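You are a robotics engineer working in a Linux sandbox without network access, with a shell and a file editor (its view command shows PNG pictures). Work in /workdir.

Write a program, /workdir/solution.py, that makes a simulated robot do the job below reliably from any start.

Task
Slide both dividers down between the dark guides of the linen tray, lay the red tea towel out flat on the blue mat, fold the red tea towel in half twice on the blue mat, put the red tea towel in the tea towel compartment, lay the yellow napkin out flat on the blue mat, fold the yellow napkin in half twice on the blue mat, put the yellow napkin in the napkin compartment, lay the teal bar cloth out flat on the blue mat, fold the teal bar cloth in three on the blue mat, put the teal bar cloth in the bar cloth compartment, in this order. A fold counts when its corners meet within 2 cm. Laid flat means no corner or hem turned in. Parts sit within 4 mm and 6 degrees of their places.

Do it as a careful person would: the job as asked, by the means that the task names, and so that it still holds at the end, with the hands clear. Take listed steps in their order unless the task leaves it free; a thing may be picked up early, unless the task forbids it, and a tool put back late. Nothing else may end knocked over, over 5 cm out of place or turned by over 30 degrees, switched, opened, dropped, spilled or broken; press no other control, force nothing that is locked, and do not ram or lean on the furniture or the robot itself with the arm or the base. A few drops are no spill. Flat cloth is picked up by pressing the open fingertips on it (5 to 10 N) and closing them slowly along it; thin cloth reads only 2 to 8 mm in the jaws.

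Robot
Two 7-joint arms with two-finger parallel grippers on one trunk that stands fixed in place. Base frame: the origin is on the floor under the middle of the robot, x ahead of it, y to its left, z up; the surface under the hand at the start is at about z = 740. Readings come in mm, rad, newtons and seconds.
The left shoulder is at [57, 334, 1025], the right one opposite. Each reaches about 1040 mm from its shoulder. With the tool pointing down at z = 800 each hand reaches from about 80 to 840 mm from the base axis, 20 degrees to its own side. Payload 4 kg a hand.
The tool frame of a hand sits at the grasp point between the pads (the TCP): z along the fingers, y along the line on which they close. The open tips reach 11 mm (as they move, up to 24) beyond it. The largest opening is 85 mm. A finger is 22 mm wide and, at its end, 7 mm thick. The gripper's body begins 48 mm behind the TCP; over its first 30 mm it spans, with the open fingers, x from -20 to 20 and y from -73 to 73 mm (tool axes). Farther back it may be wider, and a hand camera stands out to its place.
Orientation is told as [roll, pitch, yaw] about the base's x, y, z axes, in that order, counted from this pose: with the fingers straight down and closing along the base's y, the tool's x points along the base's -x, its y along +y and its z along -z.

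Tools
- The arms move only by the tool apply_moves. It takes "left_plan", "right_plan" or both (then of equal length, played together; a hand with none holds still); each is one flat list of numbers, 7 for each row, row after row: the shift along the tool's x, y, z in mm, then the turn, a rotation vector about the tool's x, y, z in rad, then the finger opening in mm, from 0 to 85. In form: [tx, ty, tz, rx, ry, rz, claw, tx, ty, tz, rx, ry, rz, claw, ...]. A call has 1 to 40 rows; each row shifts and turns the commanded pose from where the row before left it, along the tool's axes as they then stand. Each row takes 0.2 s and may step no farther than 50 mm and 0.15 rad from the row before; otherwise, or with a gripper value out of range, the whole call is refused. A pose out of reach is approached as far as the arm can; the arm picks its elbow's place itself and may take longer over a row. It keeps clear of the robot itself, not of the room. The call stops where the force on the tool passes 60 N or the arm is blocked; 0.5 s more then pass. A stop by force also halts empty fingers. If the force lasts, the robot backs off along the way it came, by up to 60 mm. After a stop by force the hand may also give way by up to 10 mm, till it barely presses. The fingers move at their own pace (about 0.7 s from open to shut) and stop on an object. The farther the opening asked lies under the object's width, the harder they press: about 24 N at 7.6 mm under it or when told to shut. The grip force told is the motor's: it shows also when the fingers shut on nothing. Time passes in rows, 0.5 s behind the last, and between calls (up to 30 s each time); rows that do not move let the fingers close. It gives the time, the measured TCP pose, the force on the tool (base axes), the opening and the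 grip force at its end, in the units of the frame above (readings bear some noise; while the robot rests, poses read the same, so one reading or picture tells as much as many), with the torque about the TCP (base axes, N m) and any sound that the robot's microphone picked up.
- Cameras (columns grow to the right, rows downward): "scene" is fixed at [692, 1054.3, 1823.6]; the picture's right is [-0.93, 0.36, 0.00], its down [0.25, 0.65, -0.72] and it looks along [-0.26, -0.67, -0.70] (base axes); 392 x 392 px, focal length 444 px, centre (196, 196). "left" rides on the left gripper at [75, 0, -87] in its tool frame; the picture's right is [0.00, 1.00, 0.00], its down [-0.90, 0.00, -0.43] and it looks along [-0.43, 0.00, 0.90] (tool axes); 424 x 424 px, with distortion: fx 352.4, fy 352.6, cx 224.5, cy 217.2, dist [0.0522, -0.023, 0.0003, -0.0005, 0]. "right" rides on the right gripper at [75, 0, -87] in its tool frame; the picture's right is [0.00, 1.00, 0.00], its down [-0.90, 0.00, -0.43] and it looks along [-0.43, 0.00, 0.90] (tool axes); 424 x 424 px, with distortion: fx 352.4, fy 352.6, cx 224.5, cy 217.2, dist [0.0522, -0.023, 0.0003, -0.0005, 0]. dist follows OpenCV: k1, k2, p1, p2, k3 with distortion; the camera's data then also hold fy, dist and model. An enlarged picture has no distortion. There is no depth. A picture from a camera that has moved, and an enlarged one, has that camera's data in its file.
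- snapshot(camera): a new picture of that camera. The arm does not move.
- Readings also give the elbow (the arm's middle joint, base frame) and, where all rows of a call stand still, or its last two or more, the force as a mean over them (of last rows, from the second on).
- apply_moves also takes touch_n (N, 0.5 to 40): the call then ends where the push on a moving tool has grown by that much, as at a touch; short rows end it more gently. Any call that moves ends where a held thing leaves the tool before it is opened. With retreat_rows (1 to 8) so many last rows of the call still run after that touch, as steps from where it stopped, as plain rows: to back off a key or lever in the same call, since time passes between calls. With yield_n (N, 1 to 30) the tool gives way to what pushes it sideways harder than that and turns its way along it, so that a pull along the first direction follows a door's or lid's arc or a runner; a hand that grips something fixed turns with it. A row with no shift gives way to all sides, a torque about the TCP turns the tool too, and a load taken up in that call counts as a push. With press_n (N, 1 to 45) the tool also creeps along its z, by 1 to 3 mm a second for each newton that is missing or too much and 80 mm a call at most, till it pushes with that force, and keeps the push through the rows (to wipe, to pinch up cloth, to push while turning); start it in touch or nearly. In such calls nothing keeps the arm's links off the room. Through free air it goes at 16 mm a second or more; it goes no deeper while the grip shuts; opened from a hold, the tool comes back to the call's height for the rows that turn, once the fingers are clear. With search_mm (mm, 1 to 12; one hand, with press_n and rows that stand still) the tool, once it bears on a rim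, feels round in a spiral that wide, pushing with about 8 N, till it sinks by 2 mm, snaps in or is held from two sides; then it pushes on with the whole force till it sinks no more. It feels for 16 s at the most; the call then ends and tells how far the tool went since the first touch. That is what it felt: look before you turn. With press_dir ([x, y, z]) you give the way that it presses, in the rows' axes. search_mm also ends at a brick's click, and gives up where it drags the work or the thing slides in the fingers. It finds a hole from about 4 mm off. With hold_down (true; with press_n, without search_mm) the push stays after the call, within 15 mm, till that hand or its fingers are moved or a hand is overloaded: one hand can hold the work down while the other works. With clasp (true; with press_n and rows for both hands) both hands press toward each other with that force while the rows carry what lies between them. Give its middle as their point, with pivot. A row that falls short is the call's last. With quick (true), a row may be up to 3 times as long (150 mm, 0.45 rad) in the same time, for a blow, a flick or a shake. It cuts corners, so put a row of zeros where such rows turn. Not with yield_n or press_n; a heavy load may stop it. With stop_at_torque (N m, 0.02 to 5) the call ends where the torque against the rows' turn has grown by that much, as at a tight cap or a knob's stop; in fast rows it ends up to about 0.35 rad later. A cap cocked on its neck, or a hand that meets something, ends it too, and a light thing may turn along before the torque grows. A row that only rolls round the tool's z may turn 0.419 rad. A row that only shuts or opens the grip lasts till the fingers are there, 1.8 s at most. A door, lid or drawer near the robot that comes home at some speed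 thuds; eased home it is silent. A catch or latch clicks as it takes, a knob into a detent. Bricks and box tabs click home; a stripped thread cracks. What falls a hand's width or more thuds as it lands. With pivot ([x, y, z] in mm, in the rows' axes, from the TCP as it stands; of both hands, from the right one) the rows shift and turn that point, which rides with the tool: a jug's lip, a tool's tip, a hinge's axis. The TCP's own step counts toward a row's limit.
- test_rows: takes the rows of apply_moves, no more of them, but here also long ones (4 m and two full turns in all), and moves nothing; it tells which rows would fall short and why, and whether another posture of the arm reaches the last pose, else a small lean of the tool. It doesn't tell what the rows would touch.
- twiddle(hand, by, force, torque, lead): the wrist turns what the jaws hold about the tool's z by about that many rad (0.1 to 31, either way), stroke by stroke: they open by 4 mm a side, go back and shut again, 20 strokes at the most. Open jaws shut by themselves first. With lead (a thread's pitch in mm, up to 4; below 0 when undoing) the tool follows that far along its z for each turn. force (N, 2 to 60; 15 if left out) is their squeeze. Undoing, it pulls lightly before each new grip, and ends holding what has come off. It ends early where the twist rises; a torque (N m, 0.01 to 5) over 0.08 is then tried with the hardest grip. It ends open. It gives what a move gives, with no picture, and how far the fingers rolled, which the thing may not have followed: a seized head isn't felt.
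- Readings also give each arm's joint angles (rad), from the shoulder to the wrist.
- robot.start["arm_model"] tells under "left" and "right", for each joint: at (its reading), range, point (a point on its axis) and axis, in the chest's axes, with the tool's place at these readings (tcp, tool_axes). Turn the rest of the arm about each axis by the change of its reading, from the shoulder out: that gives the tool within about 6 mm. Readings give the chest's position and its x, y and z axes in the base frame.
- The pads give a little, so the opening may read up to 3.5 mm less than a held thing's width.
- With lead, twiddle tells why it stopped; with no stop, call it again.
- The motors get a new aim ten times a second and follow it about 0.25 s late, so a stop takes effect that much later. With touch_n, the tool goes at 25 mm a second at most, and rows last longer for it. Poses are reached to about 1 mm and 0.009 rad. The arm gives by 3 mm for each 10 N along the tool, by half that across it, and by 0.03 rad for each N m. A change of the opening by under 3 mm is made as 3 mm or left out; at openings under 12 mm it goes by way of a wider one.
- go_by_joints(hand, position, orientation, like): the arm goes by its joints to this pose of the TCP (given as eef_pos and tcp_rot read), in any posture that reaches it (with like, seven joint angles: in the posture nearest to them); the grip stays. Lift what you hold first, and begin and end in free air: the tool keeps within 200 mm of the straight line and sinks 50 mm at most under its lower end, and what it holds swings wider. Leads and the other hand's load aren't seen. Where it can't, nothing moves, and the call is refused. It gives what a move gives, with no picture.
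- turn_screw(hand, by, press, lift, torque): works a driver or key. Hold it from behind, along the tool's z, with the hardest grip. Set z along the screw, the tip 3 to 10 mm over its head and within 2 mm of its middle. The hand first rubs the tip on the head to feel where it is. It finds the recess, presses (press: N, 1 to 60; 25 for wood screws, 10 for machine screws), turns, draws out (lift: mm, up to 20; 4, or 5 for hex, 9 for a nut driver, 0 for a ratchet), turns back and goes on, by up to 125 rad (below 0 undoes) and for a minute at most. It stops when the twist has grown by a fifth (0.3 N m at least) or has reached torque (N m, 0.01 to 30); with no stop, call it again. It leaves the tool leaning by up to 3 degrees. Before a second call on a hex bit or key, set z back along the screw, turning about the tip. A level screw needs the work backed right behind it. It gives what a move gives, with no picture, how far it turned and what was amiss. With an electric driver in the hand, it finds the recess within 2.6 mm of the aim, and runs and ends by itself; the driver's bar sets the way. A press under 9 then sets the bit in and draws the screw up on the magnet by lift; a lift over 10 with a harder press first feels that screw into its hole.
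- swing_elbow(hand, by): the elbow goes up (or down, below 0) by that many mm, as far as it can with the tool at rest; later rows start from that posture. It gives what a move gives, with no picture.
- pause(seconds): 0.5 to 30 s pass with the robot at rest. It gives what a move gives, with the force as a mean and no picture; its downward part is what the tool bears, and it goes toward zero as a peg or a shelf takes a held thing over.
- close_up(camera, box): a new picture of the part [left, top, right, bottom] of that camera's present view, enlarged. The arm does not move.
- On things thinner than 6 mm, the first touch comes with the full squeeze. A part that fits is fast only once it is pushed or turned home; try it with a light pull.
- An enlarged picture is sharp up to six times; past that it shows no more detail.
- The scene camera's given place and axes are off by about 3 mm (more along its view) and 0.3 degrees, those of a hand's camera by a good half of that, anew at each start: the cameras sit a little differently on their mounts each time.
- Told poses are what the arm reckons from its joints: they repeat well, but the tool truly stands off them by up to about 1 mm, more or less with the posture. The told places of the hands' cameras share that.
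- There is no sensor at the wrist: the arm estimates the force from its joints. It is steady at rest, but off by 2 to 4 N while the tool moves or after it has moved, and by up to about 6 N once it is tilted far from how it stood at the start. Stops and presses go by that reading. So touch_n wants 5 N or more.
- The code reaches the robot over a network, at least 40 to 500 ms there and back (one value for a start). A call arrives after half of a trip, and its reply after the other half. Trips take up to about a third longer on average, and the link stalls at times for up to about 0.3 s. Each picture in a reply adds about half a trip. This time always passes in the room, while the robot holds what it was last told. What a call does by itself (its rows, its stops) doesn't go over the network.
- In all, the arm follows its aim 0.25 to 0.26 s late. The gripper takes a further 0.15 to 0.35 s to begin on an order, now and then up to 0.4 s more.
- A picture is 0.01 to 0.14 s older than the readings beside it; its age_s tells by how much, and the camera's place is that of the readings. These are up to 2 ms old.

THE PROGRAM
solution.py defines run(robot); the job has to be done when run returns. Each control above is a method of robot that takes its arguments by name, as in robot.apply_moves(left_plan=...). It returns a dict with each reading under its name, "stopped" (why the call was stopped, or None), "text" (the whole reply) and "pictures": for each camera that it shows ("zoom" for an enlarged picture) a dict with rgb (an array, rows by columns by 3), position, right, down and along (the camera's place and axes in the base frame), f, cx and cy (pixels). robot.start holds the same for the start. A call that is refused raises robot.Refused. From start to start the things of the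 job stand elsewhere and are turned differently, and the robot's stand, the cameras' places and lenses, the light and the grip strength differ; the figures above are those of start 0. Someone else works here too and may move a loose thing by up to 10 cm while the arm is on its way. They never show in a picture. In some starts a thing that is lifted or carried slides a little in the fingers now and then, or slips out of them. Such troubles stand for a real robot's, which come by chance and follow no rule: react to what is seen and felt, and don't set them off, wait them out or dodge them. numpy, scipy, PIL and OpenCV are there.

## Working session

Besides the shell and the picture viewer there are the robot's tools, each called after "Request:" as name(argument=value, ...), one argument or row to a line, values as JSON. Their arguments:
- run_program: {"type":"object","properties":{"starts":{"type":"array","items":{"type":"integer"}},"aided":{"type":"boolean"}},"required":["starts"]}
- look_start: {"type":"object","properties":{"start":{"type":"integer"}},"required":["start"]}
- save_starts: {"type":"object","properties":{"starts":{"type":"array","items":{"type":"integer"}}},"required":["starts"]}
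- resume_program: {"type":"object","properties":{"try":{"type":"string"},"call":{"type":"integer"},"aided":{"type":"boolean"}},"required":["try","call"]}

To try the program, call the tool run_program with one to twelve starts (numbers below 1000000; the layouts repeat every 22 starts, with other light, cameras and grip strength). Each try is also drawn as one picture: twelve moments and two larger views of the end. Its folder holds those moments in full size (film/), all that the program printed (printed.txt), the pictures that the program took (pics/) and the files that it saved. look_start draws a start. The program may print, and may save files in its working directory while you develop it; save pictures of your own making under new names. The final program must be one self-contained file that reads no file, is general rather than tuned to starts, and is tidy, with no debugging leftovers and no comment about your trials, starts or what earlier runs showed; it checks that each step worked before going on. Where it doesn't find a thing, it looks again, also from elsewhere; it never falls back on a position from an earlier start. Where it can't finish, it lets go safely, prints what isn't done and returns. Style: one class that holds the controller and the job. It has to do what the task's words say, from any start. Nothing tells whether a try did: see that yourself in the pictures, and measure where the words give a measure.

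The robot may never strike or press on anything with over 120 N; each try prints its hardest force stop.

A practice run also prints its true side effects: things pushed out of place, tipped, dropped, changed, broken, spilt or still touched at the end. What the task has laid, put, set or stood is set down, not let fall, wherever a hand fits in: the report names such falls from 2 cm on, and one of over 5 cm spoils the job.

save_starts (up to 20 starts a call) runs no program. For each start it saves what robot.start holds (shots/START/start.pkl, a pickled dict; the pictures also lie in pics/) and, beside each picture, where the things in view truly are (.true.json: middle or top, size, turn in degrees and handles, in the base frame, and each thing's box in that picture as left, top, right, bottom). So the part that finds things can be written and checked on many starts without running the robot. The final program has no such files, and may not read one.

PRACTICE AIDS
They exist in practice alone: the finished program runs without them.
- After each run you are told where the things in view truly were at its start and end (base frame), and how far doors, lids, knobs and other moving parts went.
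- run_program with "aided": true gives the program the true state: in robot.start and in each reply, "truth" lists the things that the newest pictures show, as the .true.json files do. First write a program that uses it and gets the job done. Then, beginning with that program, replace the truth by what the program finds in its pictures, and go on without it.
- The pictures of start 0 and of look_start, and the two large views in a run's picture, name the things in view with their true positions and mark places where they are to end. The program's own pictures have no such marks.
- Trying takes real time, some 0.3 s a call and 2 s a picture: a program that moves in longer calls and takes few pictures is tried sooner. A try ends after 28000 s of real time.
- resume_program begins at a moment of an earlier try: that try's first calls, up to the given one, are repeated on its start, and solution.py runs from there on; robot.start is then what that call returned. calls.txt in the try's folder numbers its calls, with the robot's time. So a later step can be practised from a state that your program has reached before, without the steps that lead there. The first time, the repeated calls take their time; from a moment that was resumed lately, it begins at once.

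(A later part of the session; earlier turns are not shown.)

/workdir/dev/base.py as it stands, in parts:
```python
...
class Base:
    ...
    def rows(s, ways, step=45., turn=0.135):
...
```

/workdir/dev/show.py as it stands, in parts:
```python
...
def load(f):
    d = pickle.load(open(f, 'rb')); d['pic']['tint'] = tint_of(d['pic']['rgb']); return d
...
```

View /workdir/dev/v.png

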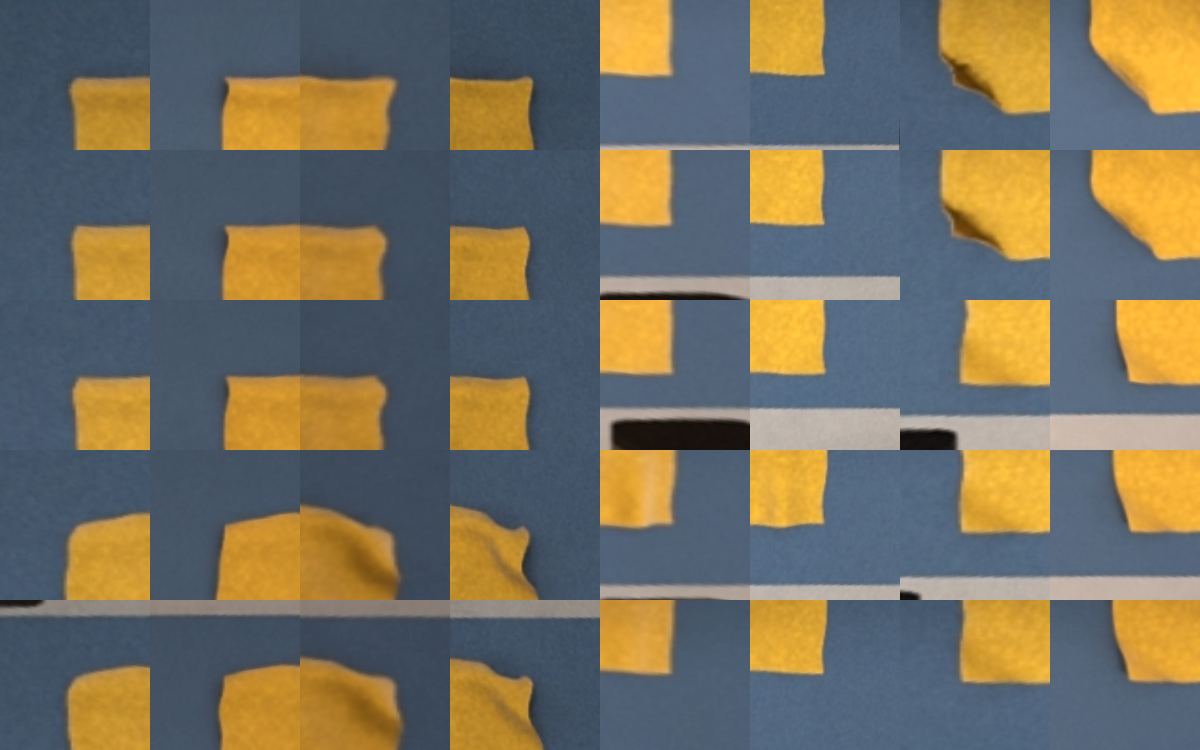

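```bash
cd /workdir
cat > dev/fit_true.py <<'E'
import sys; sys.path.insert(0,'/workdir/dev')
from show import *
X=[];Y=[];rows=[]
for f in sorted(sum([glob.glob(p) for p in sys.argv[1:]],[])):
    L=pickle.load(open(f,'rb'))
    if not L['truth'] or L['truth']['lies_open']>0.8: continue
    q=np.array(L['truth']['own_corners'],float)
    for c in L['shape']['corners']:
        d=np.linalg.norm(q[:,:2]-c['tip'],axis=1).min(); h=c['height']
        rows.append((np.degrees(c['angle']),c['gap'],-9 if h is None else h,min(c['runs']),max(c['runs']),d<11))
R=np.array(rows,float); y=R[:,5]; print(len(R),y.mean())
for name,k,bins in (('angle',0,[0,45,60,75,83,97,105,120,150]),('gap',1,[0,1,1.5,2,3,5,50]),('h',2,[-10,-8,0,3,6,10,15,50]),('minrun',3,[0,20,30,50,100,500]),('maxrun',4,[0,30,60,100,200,500])):
    print(name,' '.join(f'{a}-{b}:{int(y[m].sum())}/{m.sum()}' for a,b in zip(bins,bins[1:]) for m in [(R[:,k]>=a)&(R[:,k]<b)]))
F=np.c_[np.ones(len(R)),np.maximum(R[:,0]-95,0)/57.3,np.maximum(85-R[:,0],0)/57.3,np.minimum(R[:,1],5),np.clip(np.where(R[:,2]==-9,8,R[:,2]),2,14),np.log(np.minimum(R[:,3],150)/50)]
w=optimize.minimize(lambda w:np.logaddexp(0,-(2*y-1)*(F@w)).sum()+0.02*w@w,np.zeros(F.shape[1])).x; print(w.round(2))
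p=F@w
print([f'{a}:{int(y[m].sum())}/{m.sum()}' for a,b in zip([-99,-3,-2,-1,0,1,2],[-3,-2,-1,0,1,2,99]) for m in [(p>=a)&(p<b)]])
E
python3 dev/fit_true.py 'runs/008_start*/look*.pkl'; grep -h " Q " runs/008_start{7,9,2,5,8,11}/log.txt | cut -c18-200 | awk '{ if ($0 ~ /misfit [0-9]\./) print }'
```

```text
190 0.3157894736842105
angle 0-45:0/3 45-60:4/6 60-75:3/8 75-83:5/9 83-97:33/48 97-105:8/19 105-120:6/32 120-150:1/65
gap 0-1:13/74 1-1.5:8/45 1.5-2:12/25 2-3:15/24 3-5:8/15 5-50:4/7
h -10--8:9/71 -8-0:3/4 0-3:12/22 3-6:15/23 6-10:12/16 10-15:5/28 15-50:4/26
minrun 0-20:10/46 20-30:14/35 30-50:7/31 50-100:13/45 100-500:16/33
maxrun 0-30:1/17 30-60:14/40 60-100:8/18 100-200:21/69 200-500:16/46
[ 2.17 -6.9  -1.75  0.21 -0.24  0.61]
['-99:1/60', '-3:1/22', '-2:1/19', '-1:16/33', '0:14/24', '1:17/19', '2:10/13']
  Q [[378, 126], [386, -148], [644, -141], [650, 123]] sides [272. 274. 259. 264.] misfit 9.9 blunt [ 2.7  2.8  8.8 12.6] [np.float64(2.0), np.float64(7.0), np.float64(13.0), np.float
  Q [[360, -136], [627, -138], [629, 135], [356, 137]] sides [274. 267. 274. 272.] misfit 6.4 blunt [6.8 4.7 8.  4.2] [np.float64(14.5), np.float64(5.5), None, None]
  Q [[361, -139], [628, -139], [628, 135], [356, 135]] sides [274. 268. 274. 272.] misfit 6.1 blunt [7.2 3.3 8.7 6.4] [np.float64(15.0), np.float64(6.0), np.float64(8.0), np.float64(1
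  Q [[366, 138], [366, -138], [626, -138], [628, 136]] sides [261. 276. 260. 274.] misfit 6.7 blunt [2.6 2.7 4.2 8.7] [np.float64(14.0), np.float64(6.0), np.float64(7.5), np.float64(1
  Q [[332, -178], [602, -176], [600, 202], [332, 206]] sides [384. 271. 378. 268.] misfit 8.5 blunt [1.3 8.6 6.5 3.2] [np.float64(2.5), np.float64(14.0), np.float64(22.0), np.float64(
  Q [[315, 125], [315, -120], [559, -120], [561, 128]] sides [246. 246. 245. 248.] misfit 3.0 blunt [2.8 2.5 4.3 3.2] [np.float64(11.5), np.float64(7.0), np.float64(6.0), np.float64(8
  Q [[284, -152], [524, -156], [529, 91], [282, 94]] sides [246. 241. 247. 247.] misfit 2.9 blunt [1.3 0.6 2.3 3.6] [np.float64(8.0), np.float64(5.0), np.float64(6.0), np.float64(5.0)
  Q [[320, 122], [322, -124], [568, -121], [568, 122]] sides [247. 246. 246. 243.] misfit 4.3 blunt [2.1 1.7 1.3 4.3] [np.float64(7.0), np.float64(10.0), np.float64(10.0), np.float64(
  Q [[314, 120], [314, -120], [562, -124], [562, 123]] sides [248. 241. 248. 247.] misfit 2.7 blunt [2.4 3.2 4.  3.4] [np.float64(10.0), np.float64(13.0), np.float64(7.0), np.float64(
```

```bash
cd /workdir; ls dev runs; cat dev/build.sh; wc -l dev/p*.py
```

```text
dev:
__pycache__
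base.py
build.sh
corners.py
dbg.py
fit_true.py
job.py
job_v1.py
p1_head.py
p2_core.py
p3_cloth.py
p4_fold.py
scenes0.png
scenes1.png
sheet.py
show.py
v.png
vis.py

runs:
003_start0
004_start0
004_start1
004_start10
004_start17
004_start2
004_start6
005_start0
005_start1
005_start2
006_start2
007_start0
007_start1
007_start10
007_start17
007_start2
007_start6
008_start0
008_start1
008_start10
008_start11
008_start2
008_start3
008_start4
008_start5
008_start6
008_start7
008_start8
008_start9
009_start10
010_start10
#!/bin/bash
cd /workdir/dev && cat p[0-9]_*.py > job.py && python3 -c "import job"
  293 dev/p1_head.py
  286 dev/p2_core.py
  220 dev/p3_cloth.py
   42 dev/p4_fold.py
  841 total
```

```bash
cd /workdir; cat dev/p1_head.py
```

```text
"""Fit the dividers into the linen tray, then spread, fold and put away three cloths.

Lengths are in mm and angles in rad, in the base frame.  A pose is the vector
[x, y, z, yaw, lean_x, lean_y]: the place of the shut fingertips, the turn about the vertical
(not wrapped, as the wrist cannot pass its stop) and the way in which the wrist leans over.
"""
import itertools

import cv2
import numpy as np
from scipy import ndimage, optimize
from scipy.spatial.transform import Rotation

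HANDS = ("left", "right")
SIDE = {"left": 1, "right": -1}
OTHER = {"left": "right", "right": "left"}
SHOULDER = {"left": np.array([58., 334., 1025.]), "right": np.array([58., -334., 1025.])}
UPPER_ARM, FOREARM, HAND = 421.0, 314.0, 334.0
REACH = (270.0, 715.0)      # shoulder to wrist, with a margin
TIP = 24.5                  # shut fingertips beyond the TCP
DOWN = np.diag([-1., 1., -1.])
OUTWARD = 1.5 * np.pi       # yaw (times SIDE) with the camera on the hand's own side
# Balls that cover a hand: x, y, z from the fingertips along the tool's axes, and the radius.
HAND_BALLS = np.array([[0, 24, -10, 14], [0, -24, -10, 14], [0, 36, -50, 20], [0, -36, -50, 20], [0, 40, -85, 28],
                       [0, -40, -85, 28], [0, 0, -120, 55], [62, 0, -130, 35], [40, 20, -190, 38], [40, -20, -190, 38],
                       [0, 0, -190, 52], [0, 0, -255, 50], [0, 0, -HAND, 55]], float)
ARM_RADII = np.r_[HAND_BALLS[:, 3], [55.] * 4]

MAT_SIZE = np.array([360., 480.])
MAT_TINT = np.array([-0.27, 0.245])
CLOTHS = {
    "red": dict(name="red tea towel", size=(350., 255.)),
    "yellow": dict(name="yellow napkin", size=(265., 265.)),
    "teal": dict(name="teal bar cloth", size=(245., 245.)),
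}


class Stuck(Exception):
    """A step could not be done."""


# ---------------------------------------------------------------------- geometry

def unit(v):
    v = np.asarray(v, float)
    return v / max(np.linalg.norm(v), 1e-9)


def cross(a, b):
    return a[..., 0] * b[..., 1] - a[..., 1] * b[..., 0]


def normal(v):
    return np.array([-v[1], v[0]])


def heading(angle):
    return np.array([np.cos(angle), np.sin(angle)])


def bearing(v):
    return np.arctan2(v[1], v[0])


def wrapped(angle, period=2 * np.pi):
    return (angle + period / 2) % period - period / 2


def pose_at(xy, z, yaw, lean=(0., 0.)):
    return np.array([xy[0], xy[1], z, yaw, lean[0], lean[1]], float)


def at_height(pose, z):
    return pose_at(pose, z, pose[3], pose[4:])


def shifted(pose, by):
    return pose + np.r_[by, np.zeros(6 - len(by))]


def axes_of(pose):
    c, s = np.cos(pose[3]), np.sin(pose[3])
    return cv2.Rodrigues(np.array([-pose[5], pose[4], 0.]))[0] @ np.array([[-c, -s, 0], [-s, c, 0], [0, 0, -1.]])


def wrist_of(hand, pose):
    """The wrist's place as seen from the shoulder."""
    return pose[:3] - HAND * axes_of(pose)[:, 2] - SHOULDER[hand]


def wrist_room(hand, pose):
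    """How far the hand may still turn before the last joint meets its stop."""
    turn = SIDE[hand] * (pose[3] - bearing(wrist_of(hand, pose)))
    return min(turn, 2 * np.pi - turn)


def yaws_across(hand, xy, across):
    """The yaws at which a hand's fingers close along a direction, the one with most room first."""
    middle = bearing(np.asarray(xy) - SHOULDER[hand][:2]) + SIDE[hand] * np.pi
    best = middle + wrapped(bearing(across) - np.pi / 2 - middle, np.pi)
    return best, best - np.copysign(np.pi, best - middle)


def arm_of(hand, pose):
    """The middles of the balls that cover an arm, and by how many mm the pose overtaxes it."""
    axes = axes_of(pose)
    balls = pose[:3] + HAND_BALLS[:, :3] @ axes.T
    span = np.linalg.norm(balls[-1] - SHOULDER[hand])
    toward = (balls[-1] - SHOULDER[hand]) / span
    along = min((span ** 2 + UPPER_ARM ** 2 - FOREARM ** 2) / (2 * span), UPPER_ARM)
    elbow = SHOULDER[hand] + along * toward + np.sqrt(UPPER_ARM ** 2 - along ** 2) * unit([0, 0, 1] - toward[2] * toward)
    bend = np.arccos(np.clip(unit(balls[-1] - elbow) @ axes[:, 2], -1, 1))
    forearm = balls[-1] + np.outer([0.25, 0.5, 0.75, 1], elbow - balls[-1])
    return np.vstack([balls, forearm]), [REACH[0] - span, span - REACH[1], 200 * (bend - 1.92)]


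def faults(poses):
    """By how many mm poses are out of reach, or bring the two arms too close together."""
    arms = [arm_of(hand, pose) for hand, pose in poses.items()]
    excess = [value for _, strains in arms for value in strains]
    if len(arms) == 2:
        apart = np.linalg.norm(arms[0][0][:, None] - arms[1][0], axis=2) - ARM_RADII[:, None] - ARM_RADII
        excess.append(12 - apart.min())
    return np.maximum(excess, 0)


def eased(poses, rocking=1.0):
    """The poses, leaning as little as frees them of faults, and the cost of it (inf if nothing does).

    `rocking` weighs a lean that lifts one fingertip above the other."""
    def leaning(x):
        return {hand: pose + np.r_[0, 0, 0, 0, a * heading(pose[3]) + b / rocking * normal(heading(pose[3]))]
                for (hand, pose), (a, b) in zip(poses.items(), x.reshape(-1, 2))}

    x = np.zeros(2 * len(poses))
    if faults(poses).max() > 0:
        x = optimize.least_squares(lambda x: np.r_[x, faults(leaning(x)) / 2], x, max_nfev=25, xtol=1e-3, ftol=1e-3).x
    leant = leaning(x)
    room = min(wrist_room(hand, pose) for hand, pose in leant.items())
    if faults(leant).max() > 4 or room < 0.05 or np.abs(x).max() > (0.42 if rocking > 10 else 0.9):
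        return leant, np.inf
    return leant, x @ x + max(0, 0.4 - room)


def eased_way(stations):
    """Ease each (poses, rocking) of a way; gives the poses and the summed cost."""
    way, total = [], 0.0
    for poses, rocking in stations:
        poses, cost = eased(poses, rocking)
        way.append(poses)
        total += cost * (4 if rocking > 10 else 1)
        if total == np.inf:
            break
    return way, total


# ---------------------------------------------------------------------- pictures

def project(pic, points):
    """Pixels of points in the base frame."""
    d = np.asarray(points, float) - pic["position"]
    depth = np.maximum(d @ pic["along"], 1.0)
    x, y = d @ pic["right"] / depth, d @ pic["down"] / depth
    if "dist" in pic:
        k1, k2, p1, p2, k3 = pic["dist"]
        r2 = np.minimum(x * x + y * y, 1.5)
        gain = 1 + r2 * (k1 + r2 * (k2 + r2 * k3))
        x, y = x * gain + 2 * p1 * x * y + p2 * (r2 + 2 * x * x), y * gain + p1 * (r2 + 2 * y * y) + 2 * p2 * x * y
    return np.stack([pic["cx"] + pic["f"] * x, pic["cy"] + pic.get("fy", pic["f"]) * y], -1)


def sample(pic, xy, z):
    """Tint and brightness at a 2-D array of places on a level, and where these are in view."""
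    pixels = project(pic, np.dstack([xy, np.broadcast_to(z, xy.shape[:2])])).astype(np.float32) - 0.5
    seen = cv2.remap(pic["clear"], pixels, None, cv2.INTER_NEAREST) > 0
    return cv2.remap(pic["tint"], pixels, None, cv2.INTER_LINEAR), seen


def grid(middle, half, step=1.0):
    spans = [m + np.arange(-h, h, step) for m, h in zip(middle, np.broadcast_to(half, 2))]
    return np.dstack(np.meshgrid(*spans, indexing="ij"))


def tint_of(rgb):
    """Log red/green and log blue/green, counted from the table's grey, and log brightness."""
    level = np.log(cv2.GaussianBlur(rgb.astype(np.float32), (0, 0), 0.7) + 4)
    tint = level[..., [0, 2]] - level[..., 1:2]
    lit = tint[level[..., 1] > np.log(35)]
    grey = np.array([0.07, -0.06])
    for spread in (0.13, 0.06, 0.04):
        near = np.concatenate([t[np.abs(t - grey).max(1) < spread] for t in (lit, lit - MAT_TINT)])
        if len(near) > 500:
            grey = np.median(near, 0)
    return np.dstack([tint - grey, level[..., 1]]).astype(np.float32)


def colour_masks(tint, colour):
    """Where a colour may be, and where it surely is."""
    red, blue = tint[..., 0], tint[..., 1]
    if colour == "blue":
        near = np.abs(tint[..., :2] - MAT_TINT).max(-1)
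        return near < 0.12, near < 0.05
    if colour == "teal":
        return (red < -0.2) & (blue < 0.02 - 0.25 * red) & (blue > -0.2), (red < -0.45) & (np.abs(blue) < 0.15)
    if colour == "yellow":
        return (blue < -0.2) & (red > 0.02) & (red < -0.75 * blue), (blue < -0.8) & (red < -0.4 * blue) & (red > 0)
    maybe = (blue > -0.16 - 0.15 * red) & (blue < -0.045 + 0.35 * np.maximum(red - 0.03, 0)) & (red > -0.02)
    return maybe, (red > 0.6) & (blue > -0.25)


def main_part(mask, votes):
    """The joined part of a mask that holds most of the votes, with its holes filled."""
    labels, count = ndimage.label(mask)
    return ndimage.binary_fill_holes(labels == 1 + np.bincount(labels[votes], minlength=count + 2)[1:].argmax())


def patch_of(pic, colour, places, z):
    """The main patch of a colour on a grid of places (None without one), and the grid's seen part."""
    tint, seen = sample(pic, places, z)
    maybe, sure = colour_masks(tint, colour)
    step = places[1, 0, 0] - places[0, 0, 0]
    kernel = np.ones((3, 3), np.uint8)
    sure &= seen
    maybe &= seen & (cv2.distanceTransform((~sure).astype(np.uint8), cv2.DIST_L2, 3) * step < 24)
    maybe = cv2.morphologyEx(cv2.morphologyEx(maybe.astype(np.uint8), cv2.MORPH_OPEN, kernel), cv2.MORPH_CLOSE, kernel)
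    patch = main_part(maybe, sure)
    return (patch if (patch & sure).sum() * step ** 2 > 300 else None), seen


def outline_of(mask, places):
    """A patch's outline, anticlockwise, at steps of 1 mm."""
    contour = max(cv2.findContours(mask.astype(np.uint8), cv2.RETR_EXTERNAL, cv2.CHAIN_APPROX_NONE)[0], key=len)[:, 0]
    points = ndimage.gaussian_filter1d(places[contour[:, 1], contour[:, 0]], 1.0, axis=0, mode="wrap")
    if cross(points, np.roll(points, -1, 0)).sum() < 0:
        points = points[::-1]
    points = np.vstack([points, points[:1]])
    run = np.r_[0, np.cumsum(np.linalg.norm(np.diff(points, axis=0), axis=1))]
    steps = np.arange(0, run[-1], 1.0)
    return np.c_[np.interp(steps, run, points[:, 0]), np.interp(steps, run, points[:, 1])]


def corners_of(outline):
    """The outline's pointed places, each with its angle and the smooth runs that leave it."""
    count = len(outline)
    before, after = outline - np.roll(outline, 10, 0), np.roll(outline, -10, 0) - outline
    turn = np.arctan2(cross(before, after), (before * after).sum(1))
    corners = []
    for index in np.flatnonzero((turn > 0.6) & (turn == ndimage.maximum_filter1d(turn, 21, mode="wrap"))):
        lines, runs = [], []
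        for way in (1, -1):
            edge = outline[(index + way * np.arange(max(40, min(400, count // 2)))) % count]
            middle = edge[4:22].mean(0)
            along = np.linalg.svd(edge[4:22] - middle)[2][0]
            lines.append((middle, along * np.sign(along @ (edge[21] - edge[4]))))
            course = np.unwrap(bearing((edge[14:] - edge[4:-10]).T))
            kinks = np.flatnonzero((np.abs(course[10:] - course[:-10]) > 0.4) | (np.abs(course[10:] - course[5]) > 0.6))
            runs.append(kinks[0] + 19 if len(kinks) else len(edge))
        (first, ahead), (second, back) = lines
        angle = np.arctan2(cross(ahead, back), ahead @ back)
        if not 0.3 < angle < 2.6:
            continue
        tip = first + ahead * cross(second - first, back) / cross(ahead, back)
        gap = np.linalg.norm(outline[(index + np.arange(-6, 7)) % count] - tip, axis=1).min()
        corners.append(dict(index=index, tip=tip if gap < 4 else outline[index], angle=angle, gap=gap,
                            inward=unit(ahead + back), runs=runs, height=None))
    return corners


def lifted(pic, xy, z, height):
    """The place at another height on the line of sight to a place."""
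    eye = pic["position"]
    return eye[:2] + (xy - eye[:2]) * (eye[2] - height) / (eye[2] - z)


def quad_of(outline):
    """The four corners, anticlockwise, of the straight-sided figure that fits an outline, and the worst misfit."""
    quad = cv2.boxPoints(cv2.minAreaRect(outline.astype(np.float32))).astype(float)
    if cross(quad[1] - quad[0], quad[2] - quad[1]) < 0:
        quad = quad[::-1]
    for _ in range(2):
        sides = np.roll(quad, -1, 0) - quad
        off = np.array([cross(unit(side), outline - start) for start, side in zip(quad, sides)])
        lines = []
        for k in range(4):
            points = outline[np.abs(off).argmin(0) == k]
            if len(points) < 10:
                return quad, np.inf
            lines.append(cv2.fitLine(points.astype(np.float32), cv2.DIST_L1, 0, 0.01, 0.01).ravel().astype(float))
        quad = np.array([a[2:] + a[:2] * cross(b[2:] - a[2:], b[:2]) / cross(a[:2], b[:2])
                         for a, b in zip(np.roll(lines, 1, 0), lines)])
    return quad, np.abs(off).min(0).max()
```

```bash
cd /workdir; cat dev/p2_core.py
```

```text
class LinenJob:
    def __init__(self, robot):
        self.robot = robot
        self.reading = robot.start
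        self.grip = {hand: 85.0 for hand in HANDS}
        self.mount = {hand: np.zeros(6) for hand in HANDS}
        self.mat = np.array([440., 0.])
        self.mat_turn = 0.0
        self.level = 742.0
        self.random = np.random.default_rng(0)

    # ------------------------------------------------------------------ moving

    def pose(self, hand):
        axes = Rotation.from_euler("xyz", self.reading[hand + "_tcp_rot"]).as_matrix() @ DOWN
        up = -axes[:, 2]
        pose = pose_at(self.reading[hand + "_eef_pos"], 0, 0, unit(up[:2]) * np.arctan2(np.hypot(*up[:2]), up[2]))
        pose[:3] = self.reading[hand + "_eef_pos"] - TIP * up
        closing = DOWN @ axes_of(pose).T @ axes[:, 1]
        by_joint = bearing(wrist_of(hand, pose)) + SIDE[hand] * (np.pi - self.reading[hand + "_joint angles"][6])
        pose[3] = by_joint + wrapped(bearing(closing) - np.pi / 2 - by_joint)
        return pose

    def poses(self, hands=HANDS):
        return {hand: self.pose(hand) for hand in hands}

    def force(self, hand):
        return np.array(self.reading.get(hand + "_mean force", self.reading[hand + "_force"]))

    def width(self, hand):
        return self.reading[hand + "_gripper_width"]

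    def play(self, path, grips=None, **options):
        """Play a list of poses for one or both hands, one row each.  True if it was played to its end."""
        for first in range(0, len(path), 40):
            plans = {}
            for hand in path[0]:
                rows, last = [], self.pose(hand)
                for number, poses in enumerate(path[first:first + 40], first):
                    axes, then = axes_of(last), axes_of(poses[hand])
                    shift = poses[hand][:3] - TIP * then[:, 2] - last[:3] + TIP * axes[:, 2]
                    if grips is not None:
                        self.grip[hand] = np.broadcast_to(grips, len(path))[number]
                    rows += [*axes.T @ shift, *Rotation.from_matrix(axes.T @ then).as_rotvec(), self.grip[hand]]
                    last = poses[hand]
                plans[hand + "_plan"] = [float(value) for value in rows]
            self.reading = self.robot.apply_moves(**plans, **options)
            if self.reading["stopped"] or "out of reach" in self.reading["text"]:
                return False
        return True

    def path_through(self, stations, step=44.0):
        """Evenly paced rows from where the hands are, straight from station to station."""
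        path = [self.poses(stations[0])]
        for station in stations:
            last = path[-1]
            changes = [station[hand] - last[hand] for hand in station]
            count = int(np.ceil(max(max(np.linalg.norm(c[:3]) / step, np.linalg.norm(c[3:]) / 0.135, 1) for c in changes)))
            path += [{hand: last[hand] + (station[hand] - last[hand]) * (k + 1) / count for hand in station} for k in range(count)]
        return path[1:]

    def move(self, *stations, grip=None, step=44.0, **options):
        return self.play(self.path_through(stations, step), grip, **options)

    def nudge(self, hands, by, **options):
        return self.move({hand: shifted(self.pose(hand), by) for hand in hands}, **options)

    def set_fingers(self, hands, *openings, **options):
        self.play([self.poses(hands)] * len(openings), openings, **options)

    def rest_pose(self, hand):
        return pose_at((400, SIDE[hand] * 400 + SIDE[hand] * max(0, SIDE[hand] * self.mat[1])), self.level + 300, SIDE[hand] * OUTWARD)

    def travel(self, goals, grip=None):
        """Take the hands to their goals, clear of the table's things and of each other; a hand with none makes way."""
        safe = self.level + 95
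        now = self.poses()
        rest = {hand: self.rest_pose(hand) for hand in HANDS}
        raised = {hand: at_height(pose, max(pose[2], safe)) for hand, pose in now.items()}
        ends = [dict(raised, **goals), dict(rest, **goals)] if len(goals) == 1 else [goals]
        routes = []
        for end in ends:
            over = {hand: at_height(pose, max(pose[2], safe)) for hand, pose in end.items()}
            detours = [[]] + [[dict(raised, **{hand: over[hand]})] for hand in HANDS]
            detours += [[dict(raised, **{hand: rest[hand]}), dict(over, **{hand: rest[hand]})] for hand in HANDS] + [[rest]]
            routes += [[raised] + detour + [over, end] for detour in detours]
        worst = []
        for route in routes:
            kept = [s for s, last in zip(route, [now] + route) if max(np.abs(s[h] - last[h]).max() for h in HANDS) > 0.01]
            path = self.path_through(kept or [now])
            worst.append((max(faults(poses)[-1] for poses in path), len(worst), path))
            if worst[-1][0] < 6:
                break
        path = min(worst, key=lambda entry: entry[:2])[2]
        if not self.play(path, grip) and not self.reading["stopped"]:
            self.move(path[-1], grip=grip)
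        return all(np.linalg.norm(self.pose(hand)[:3] - goal[:3]) < 5 for hand, goal in goals.items())

    def take_posture(self, hand):
        """Bring an arm to its own side, elbow up, with the wrist well clear of its stops."""
        pose = self.rest_pose(hand)
        self.reading = self.robot.go_by_joints(hand=hand, position=(pose[:3] + [0, 0, TIP]).tolist(),
                                               orientation=[0., 0., wrapped(pose[3])], like=[-0.2, 0.2, 0., 1.55, 0., 1.4, -1.57])

    # ------------------------------------------------------------------ seeing

    def develop(self, pic, camera):
        """A picture with its tints, its part that no finger hides, and its camera's true place."""
        pic = dict(pic, camera=camera, tint=tint_of(pic["rgb"]), clear=np.ones(pic["rgb"].shape[:2], np.uint8))
        pic["clear"][[0, -1]] = pic["clear"][:, [0, -1]] = 0
        if camera in HANDS:
            pose = self.pose(camera)
            for way in (1, -1):
                pad = self.width(camera) / 2 - 2
                finger = [(x, way * y, z) for x in (-14, 14) for y, z in ((pad, 0), (pad + 16, 0), (pad, -45), (pad + 45, -50))]
                pixels = project(pic, pose[:3] + np.array(finger) @ axes_of(pose).T)
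                cv2.fillConvexPoly(pic["clear"], cv2.convexHull(np.round(pixels).astype(np.int32)), 0)
            pic = self.remounted(pic, self.mount[camera])
        return pic

    @staticmethod
    def remounted(pic, error):
        axes = np.array([pic["right"], pic["down"], pic["along"]]).T
        right, down, along = (axes @ Rotation.from_rotvec(error[3:] / 1000).as_matrix()).T
        return dict(pic, position=pic["position"] + axes @ error[:3], right=right, down=down, along=along)

    def picture(self, camera):
        return self.develop(self.robot.snapshot(camera=camera)["pictures"][camera], camera)

    def view_poses(self, hands, middle, apart=105.0, height=330.0):
        """Poses high over a place, from which each camera looks in from its hand's own side."""
        return eased({hand: pose_at(middle + [0, SIDE[hand] * apart], self.level + height, SIDE[hand] * OUTWARD) for hand in hands})[0]

    def mat_rim(self, pic, reach):
        """Points of the mat's rim in a picture, as lines of sight in the camera's axes, and their sides."""
        sights, sides = [], []
        across = np.arange(-reach, reach + 0.1, 0.25)
        for side in range(4):
            out = heading(self.mat_turn + side * np.pi / 2)
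            depth, length = MAT_SIZE[side % 2] / 2, MAT_SIZE[1 - side % 2] / 2
            feet = self.mat + depth * out + np.arange(10 - length, length - 9, 8)[:, None] * normal(out)
            tint, seen = sample(pic, feet[:, None] + across[:, None] * out, self.level)
            blue = tint[..., :2] @ MAT_TINT / (MAT_TINT @ MAT_TINT)
            odd = np.abs(cross(tint[..., :2], unit(MAT_TINT))).max(1)
            inner, outer = blue[:, :8].mean(1), blue[:, -8:].mean(1)
            good = seen.all(1) & (np.abs(inner - 1) < 0.2) & (np.abs(outer) < 0.2) & (odd < 0.08)
            share = (blue > (inner * 0.55 + outer * 0.45)[:, None]).mean(1)
            rim = feet[good] + (2 * share[good, None] - 1) * reach * out
            rays = np.c_[rim, np.full(len(rim), self.level)] - pic["position"]
            sights.append(rays @ np.array([pic["right"], pic["down"], pic["along"]]).T)
            sides += [side] * len(rim)
        return np.vstack(sights), np.array(sides, int)

    def fit_mat(self, pics):
        """Fit the mat's place, and how each hand's camera sits on its mount, to the mat's rim."""
        for reach in (14, 5):
            rims = [self.mat_rim(self.remounted(pic, self.mount[pic["camera"]]), reach) for pic in pics]

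            def misfit(x):
                errors = [x[3:4] / 3, x[4:] / np.tile([0.5] * 3 + [0.8] * 3, 2)]
                for pic, (sights, sides) in zip(pics, rims):
                    cam = self.remounted(pic, x[4:].reshape(2, 6)[HANDS.index(pic["camera"])])
                    rays = sights @ np.array([cam["right"], cam["down"], cam["along"]])
                    out = heading(x[2] / 1000 + sides * np.pi / 2).T
                    from_outside = out @ (cam["position"][:2] - x[:2]) > MAT_SIZE[sides % 2] / 2
                    drop = self.level - 2 * from_outside - cam["position"][2]
                    points = cam["position"][:2] + rays[:, :2] * (drop / rays[:, 2])[:, None]
                    blur = x[3] * drop / 400
                    errors.append((((points - x[:2]) * out).sum(1) - MAT_SIZE[sides % 2] / 2 - blur) / 1.5)
                return np.concatenate(errors)

            if len(set(np.concatenate([sides for _, sides in rims]))) < 3:
                return False
            guess = np.r_[self.mat, self.mat_turn * 1000, 0, self.mount["left"], self.mount["right"]]
            x = optimize.least_squares(misfit, guess, loss="soft_l1").x
            self.mat, self.mat_turn = x[:2], x[2] / 1000
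            self.mount = dict(zip(HANDS, x[4:].reshape(2, 6)))
        return True

    def feel_level(self):
        """Learn the mat's height by setting both hands' fingertips on it."""
        poses = {hand: pose_at(self.mat + [0, SIDE[hand] * 90], self.level + 25, SIDE[hand] * OUTWARD) for hand in HANDS}
        self.travel(poses, 20)
        self.set_fingers(HANDS, *[20] * 14, press_n=8)
        pressed = [self.pose(hand)[2] for hand in HANDS if self.force(hand)[2] > 5]
        if pressed:
            self.level = min(pressed) + 0.5

    def find_mat(self):
        """Find the mat, and use its rim to learn how the hands' cameras really sit."""
        places = grid((500, 0), (400, 800), 2.0)
        pics = [self.picture(camera) for camera in ("scene",) + HANDS]
        for _ in range(4):
            patches = [patch_of(pic, "blue", places, self.level)[0] for pic in pics]
            blue = np.any([np.zeros(places.shape[:2], bool)] + [p for p in patches if p is not None], 0)
            if blue.any():
                middle, size, turn = cv2.minAreaRect(places[blue].astype(np.float32))
                self.mat, self.mat_turn = np.array(middle), wrapped(np.radians(turn), np.pi / 2)
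                if np.abs(np.sort(size) - MAT_SIZE).max() < 25:
                    break
            self.travel(self.view_poses(HANDS, self.mat))
            pics = [self.picture(hand) for hand in HANDS]
        else:
            raise Stuck("the blue mat is not to be seen")
        self.feel_level()
        pics = []
        for x, y, height, yaw in ((130, 215, 105, 1.5), (40, 130, 285, 1.0), (-110, 225, 105, 0.5), (-40, 170, 285, 1.5)):
            poses = {hand: pose_at(self.mat + [x, SIDE[hand] * y], self.level + height, SIDE[hand] * yaw * np.pi) for hand in HANDS}
            self.travel(eased(poses)[0], 85)
            pics += [self.picture(hand) for hand in HANDS]
        if not self.fit_mat(pics):
            raise Stuck("the rim of the blue mat is not to be seen")

    def on_mat(self, points, margin=0.0):
        offsets = np.atleast_2d(points) - self.mat
        along = heading(self.mat_turn)
        return (np.abs(np.c_[offsets @ along, offsets @ normal(along)]) < MAT_SIZE / 2 + margin).all()

    def shape_in(self, pics, colour, middle):
        """A cloth's outline and corners where all the pictures agree on it, or None."""
        places = grid(middle, 300)
        views = [(pic, *patch_of(pic, colour, places, self.level + 2)) for pic in pics]
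        views = [view for view in views if view[1] is not None]
        if not views:
            return None
        seen = np.any([seen for _, _, seen in views], 0)
        mask = seen & np.all([patch | ~ndimage.binary_erosion(seen, iterations=3) for _, patch, seen in views], 0)
        mask &= np.any([patch for _, patch, _ in views], 0)
        if mask.sum() < 1000:
            return None
        mask = main_part(mask, mask)
        seen[[0, -1]] = seen[:, [0, -1]] = False
        outline = outline_of(mask, places)
        shape = dict(outline=outline, corners=corners_of(outline), area=mask.sum(), middle=places[mask].mean(0),
                     whole=not (mask & ndimage.binary_dilation(~seen, iterations=4)).any())
        if len(views) == 2:
            self.gauge_heights(shape["corners"], [(pic, corners_of(outline_of(patch, places))) for pic, patch, _ in views])
        return shape

    def gauge_heights(self, corners, views):
        """Give a height to each corner that both views show."""
        heights = np.arange(-4, 45, 0.5)
        for corner in corners:
            rays = []
            for pic, twins in views:
                twins = [t for t in twins if t["inward"] @ corner["inward"] > 0.7 and np.linalg.norm(t["tip"] - corner["tip"]) < 25]
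                if twins:
                    tip = min((t["tip"] for t in twins), key=lambda tip: np.linalg.norm(tip - corner["tip"]))
                    rays.append(lifted(pic, tip, self.level + 2, self.level + heights[:, None]))
            if len(rays) == 2:
                apart = np.linalg.norm(rays[0] - rays[1], axis=1)
                if apart.min() < 5:
                    corner["height"] = heights[apart.argmin()]

    def find_cloth(self, colour):
        """Roughly where a cloth lies: by the scene camera, else by looking the table over."""
        places = grid((560, 0), (360, 950), 3.0)

        def spotted(pic):
            mask = patch_of(pic, colour, places, self.level + 10)[0]
            return None if mask is None else places[mask].mean(0)

        middle = spotted(self.picture("scene"))
        for across, x in itertools.product((330, 60, -200, 560), (600, 380)):
            if middle is not None:
                return middle
            hand = "left" if self.mat[1] + across > 0 else "right"
            self.travel(self.view_poses([hand], np.array([x, self.mat[1] + across]), 40), 85)
            middle = spotted(self.picture(hand))
        if middle is None:
            raise Stuck(f"the {CLOTHS[colour]['name']} is not to be seen")
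        return middle

    def look_at_mat(self, colour):
        """The shape of a cloth that lies on the mat, from both hands' cameras; None if it is not there."""
        middle = self.mat
        for _ in range(2):
            self.travel(self.view_poses(HANDS, middle), 85)
            shape = self.shape_in([self.picture(hand) for hand in HANDS], colour, middle)
            if shape is None or not self.on_mat(shape["middle"]):
                return None
            if shape["whole"]:
                break
            middle = shape["middle"]
        return shape
```

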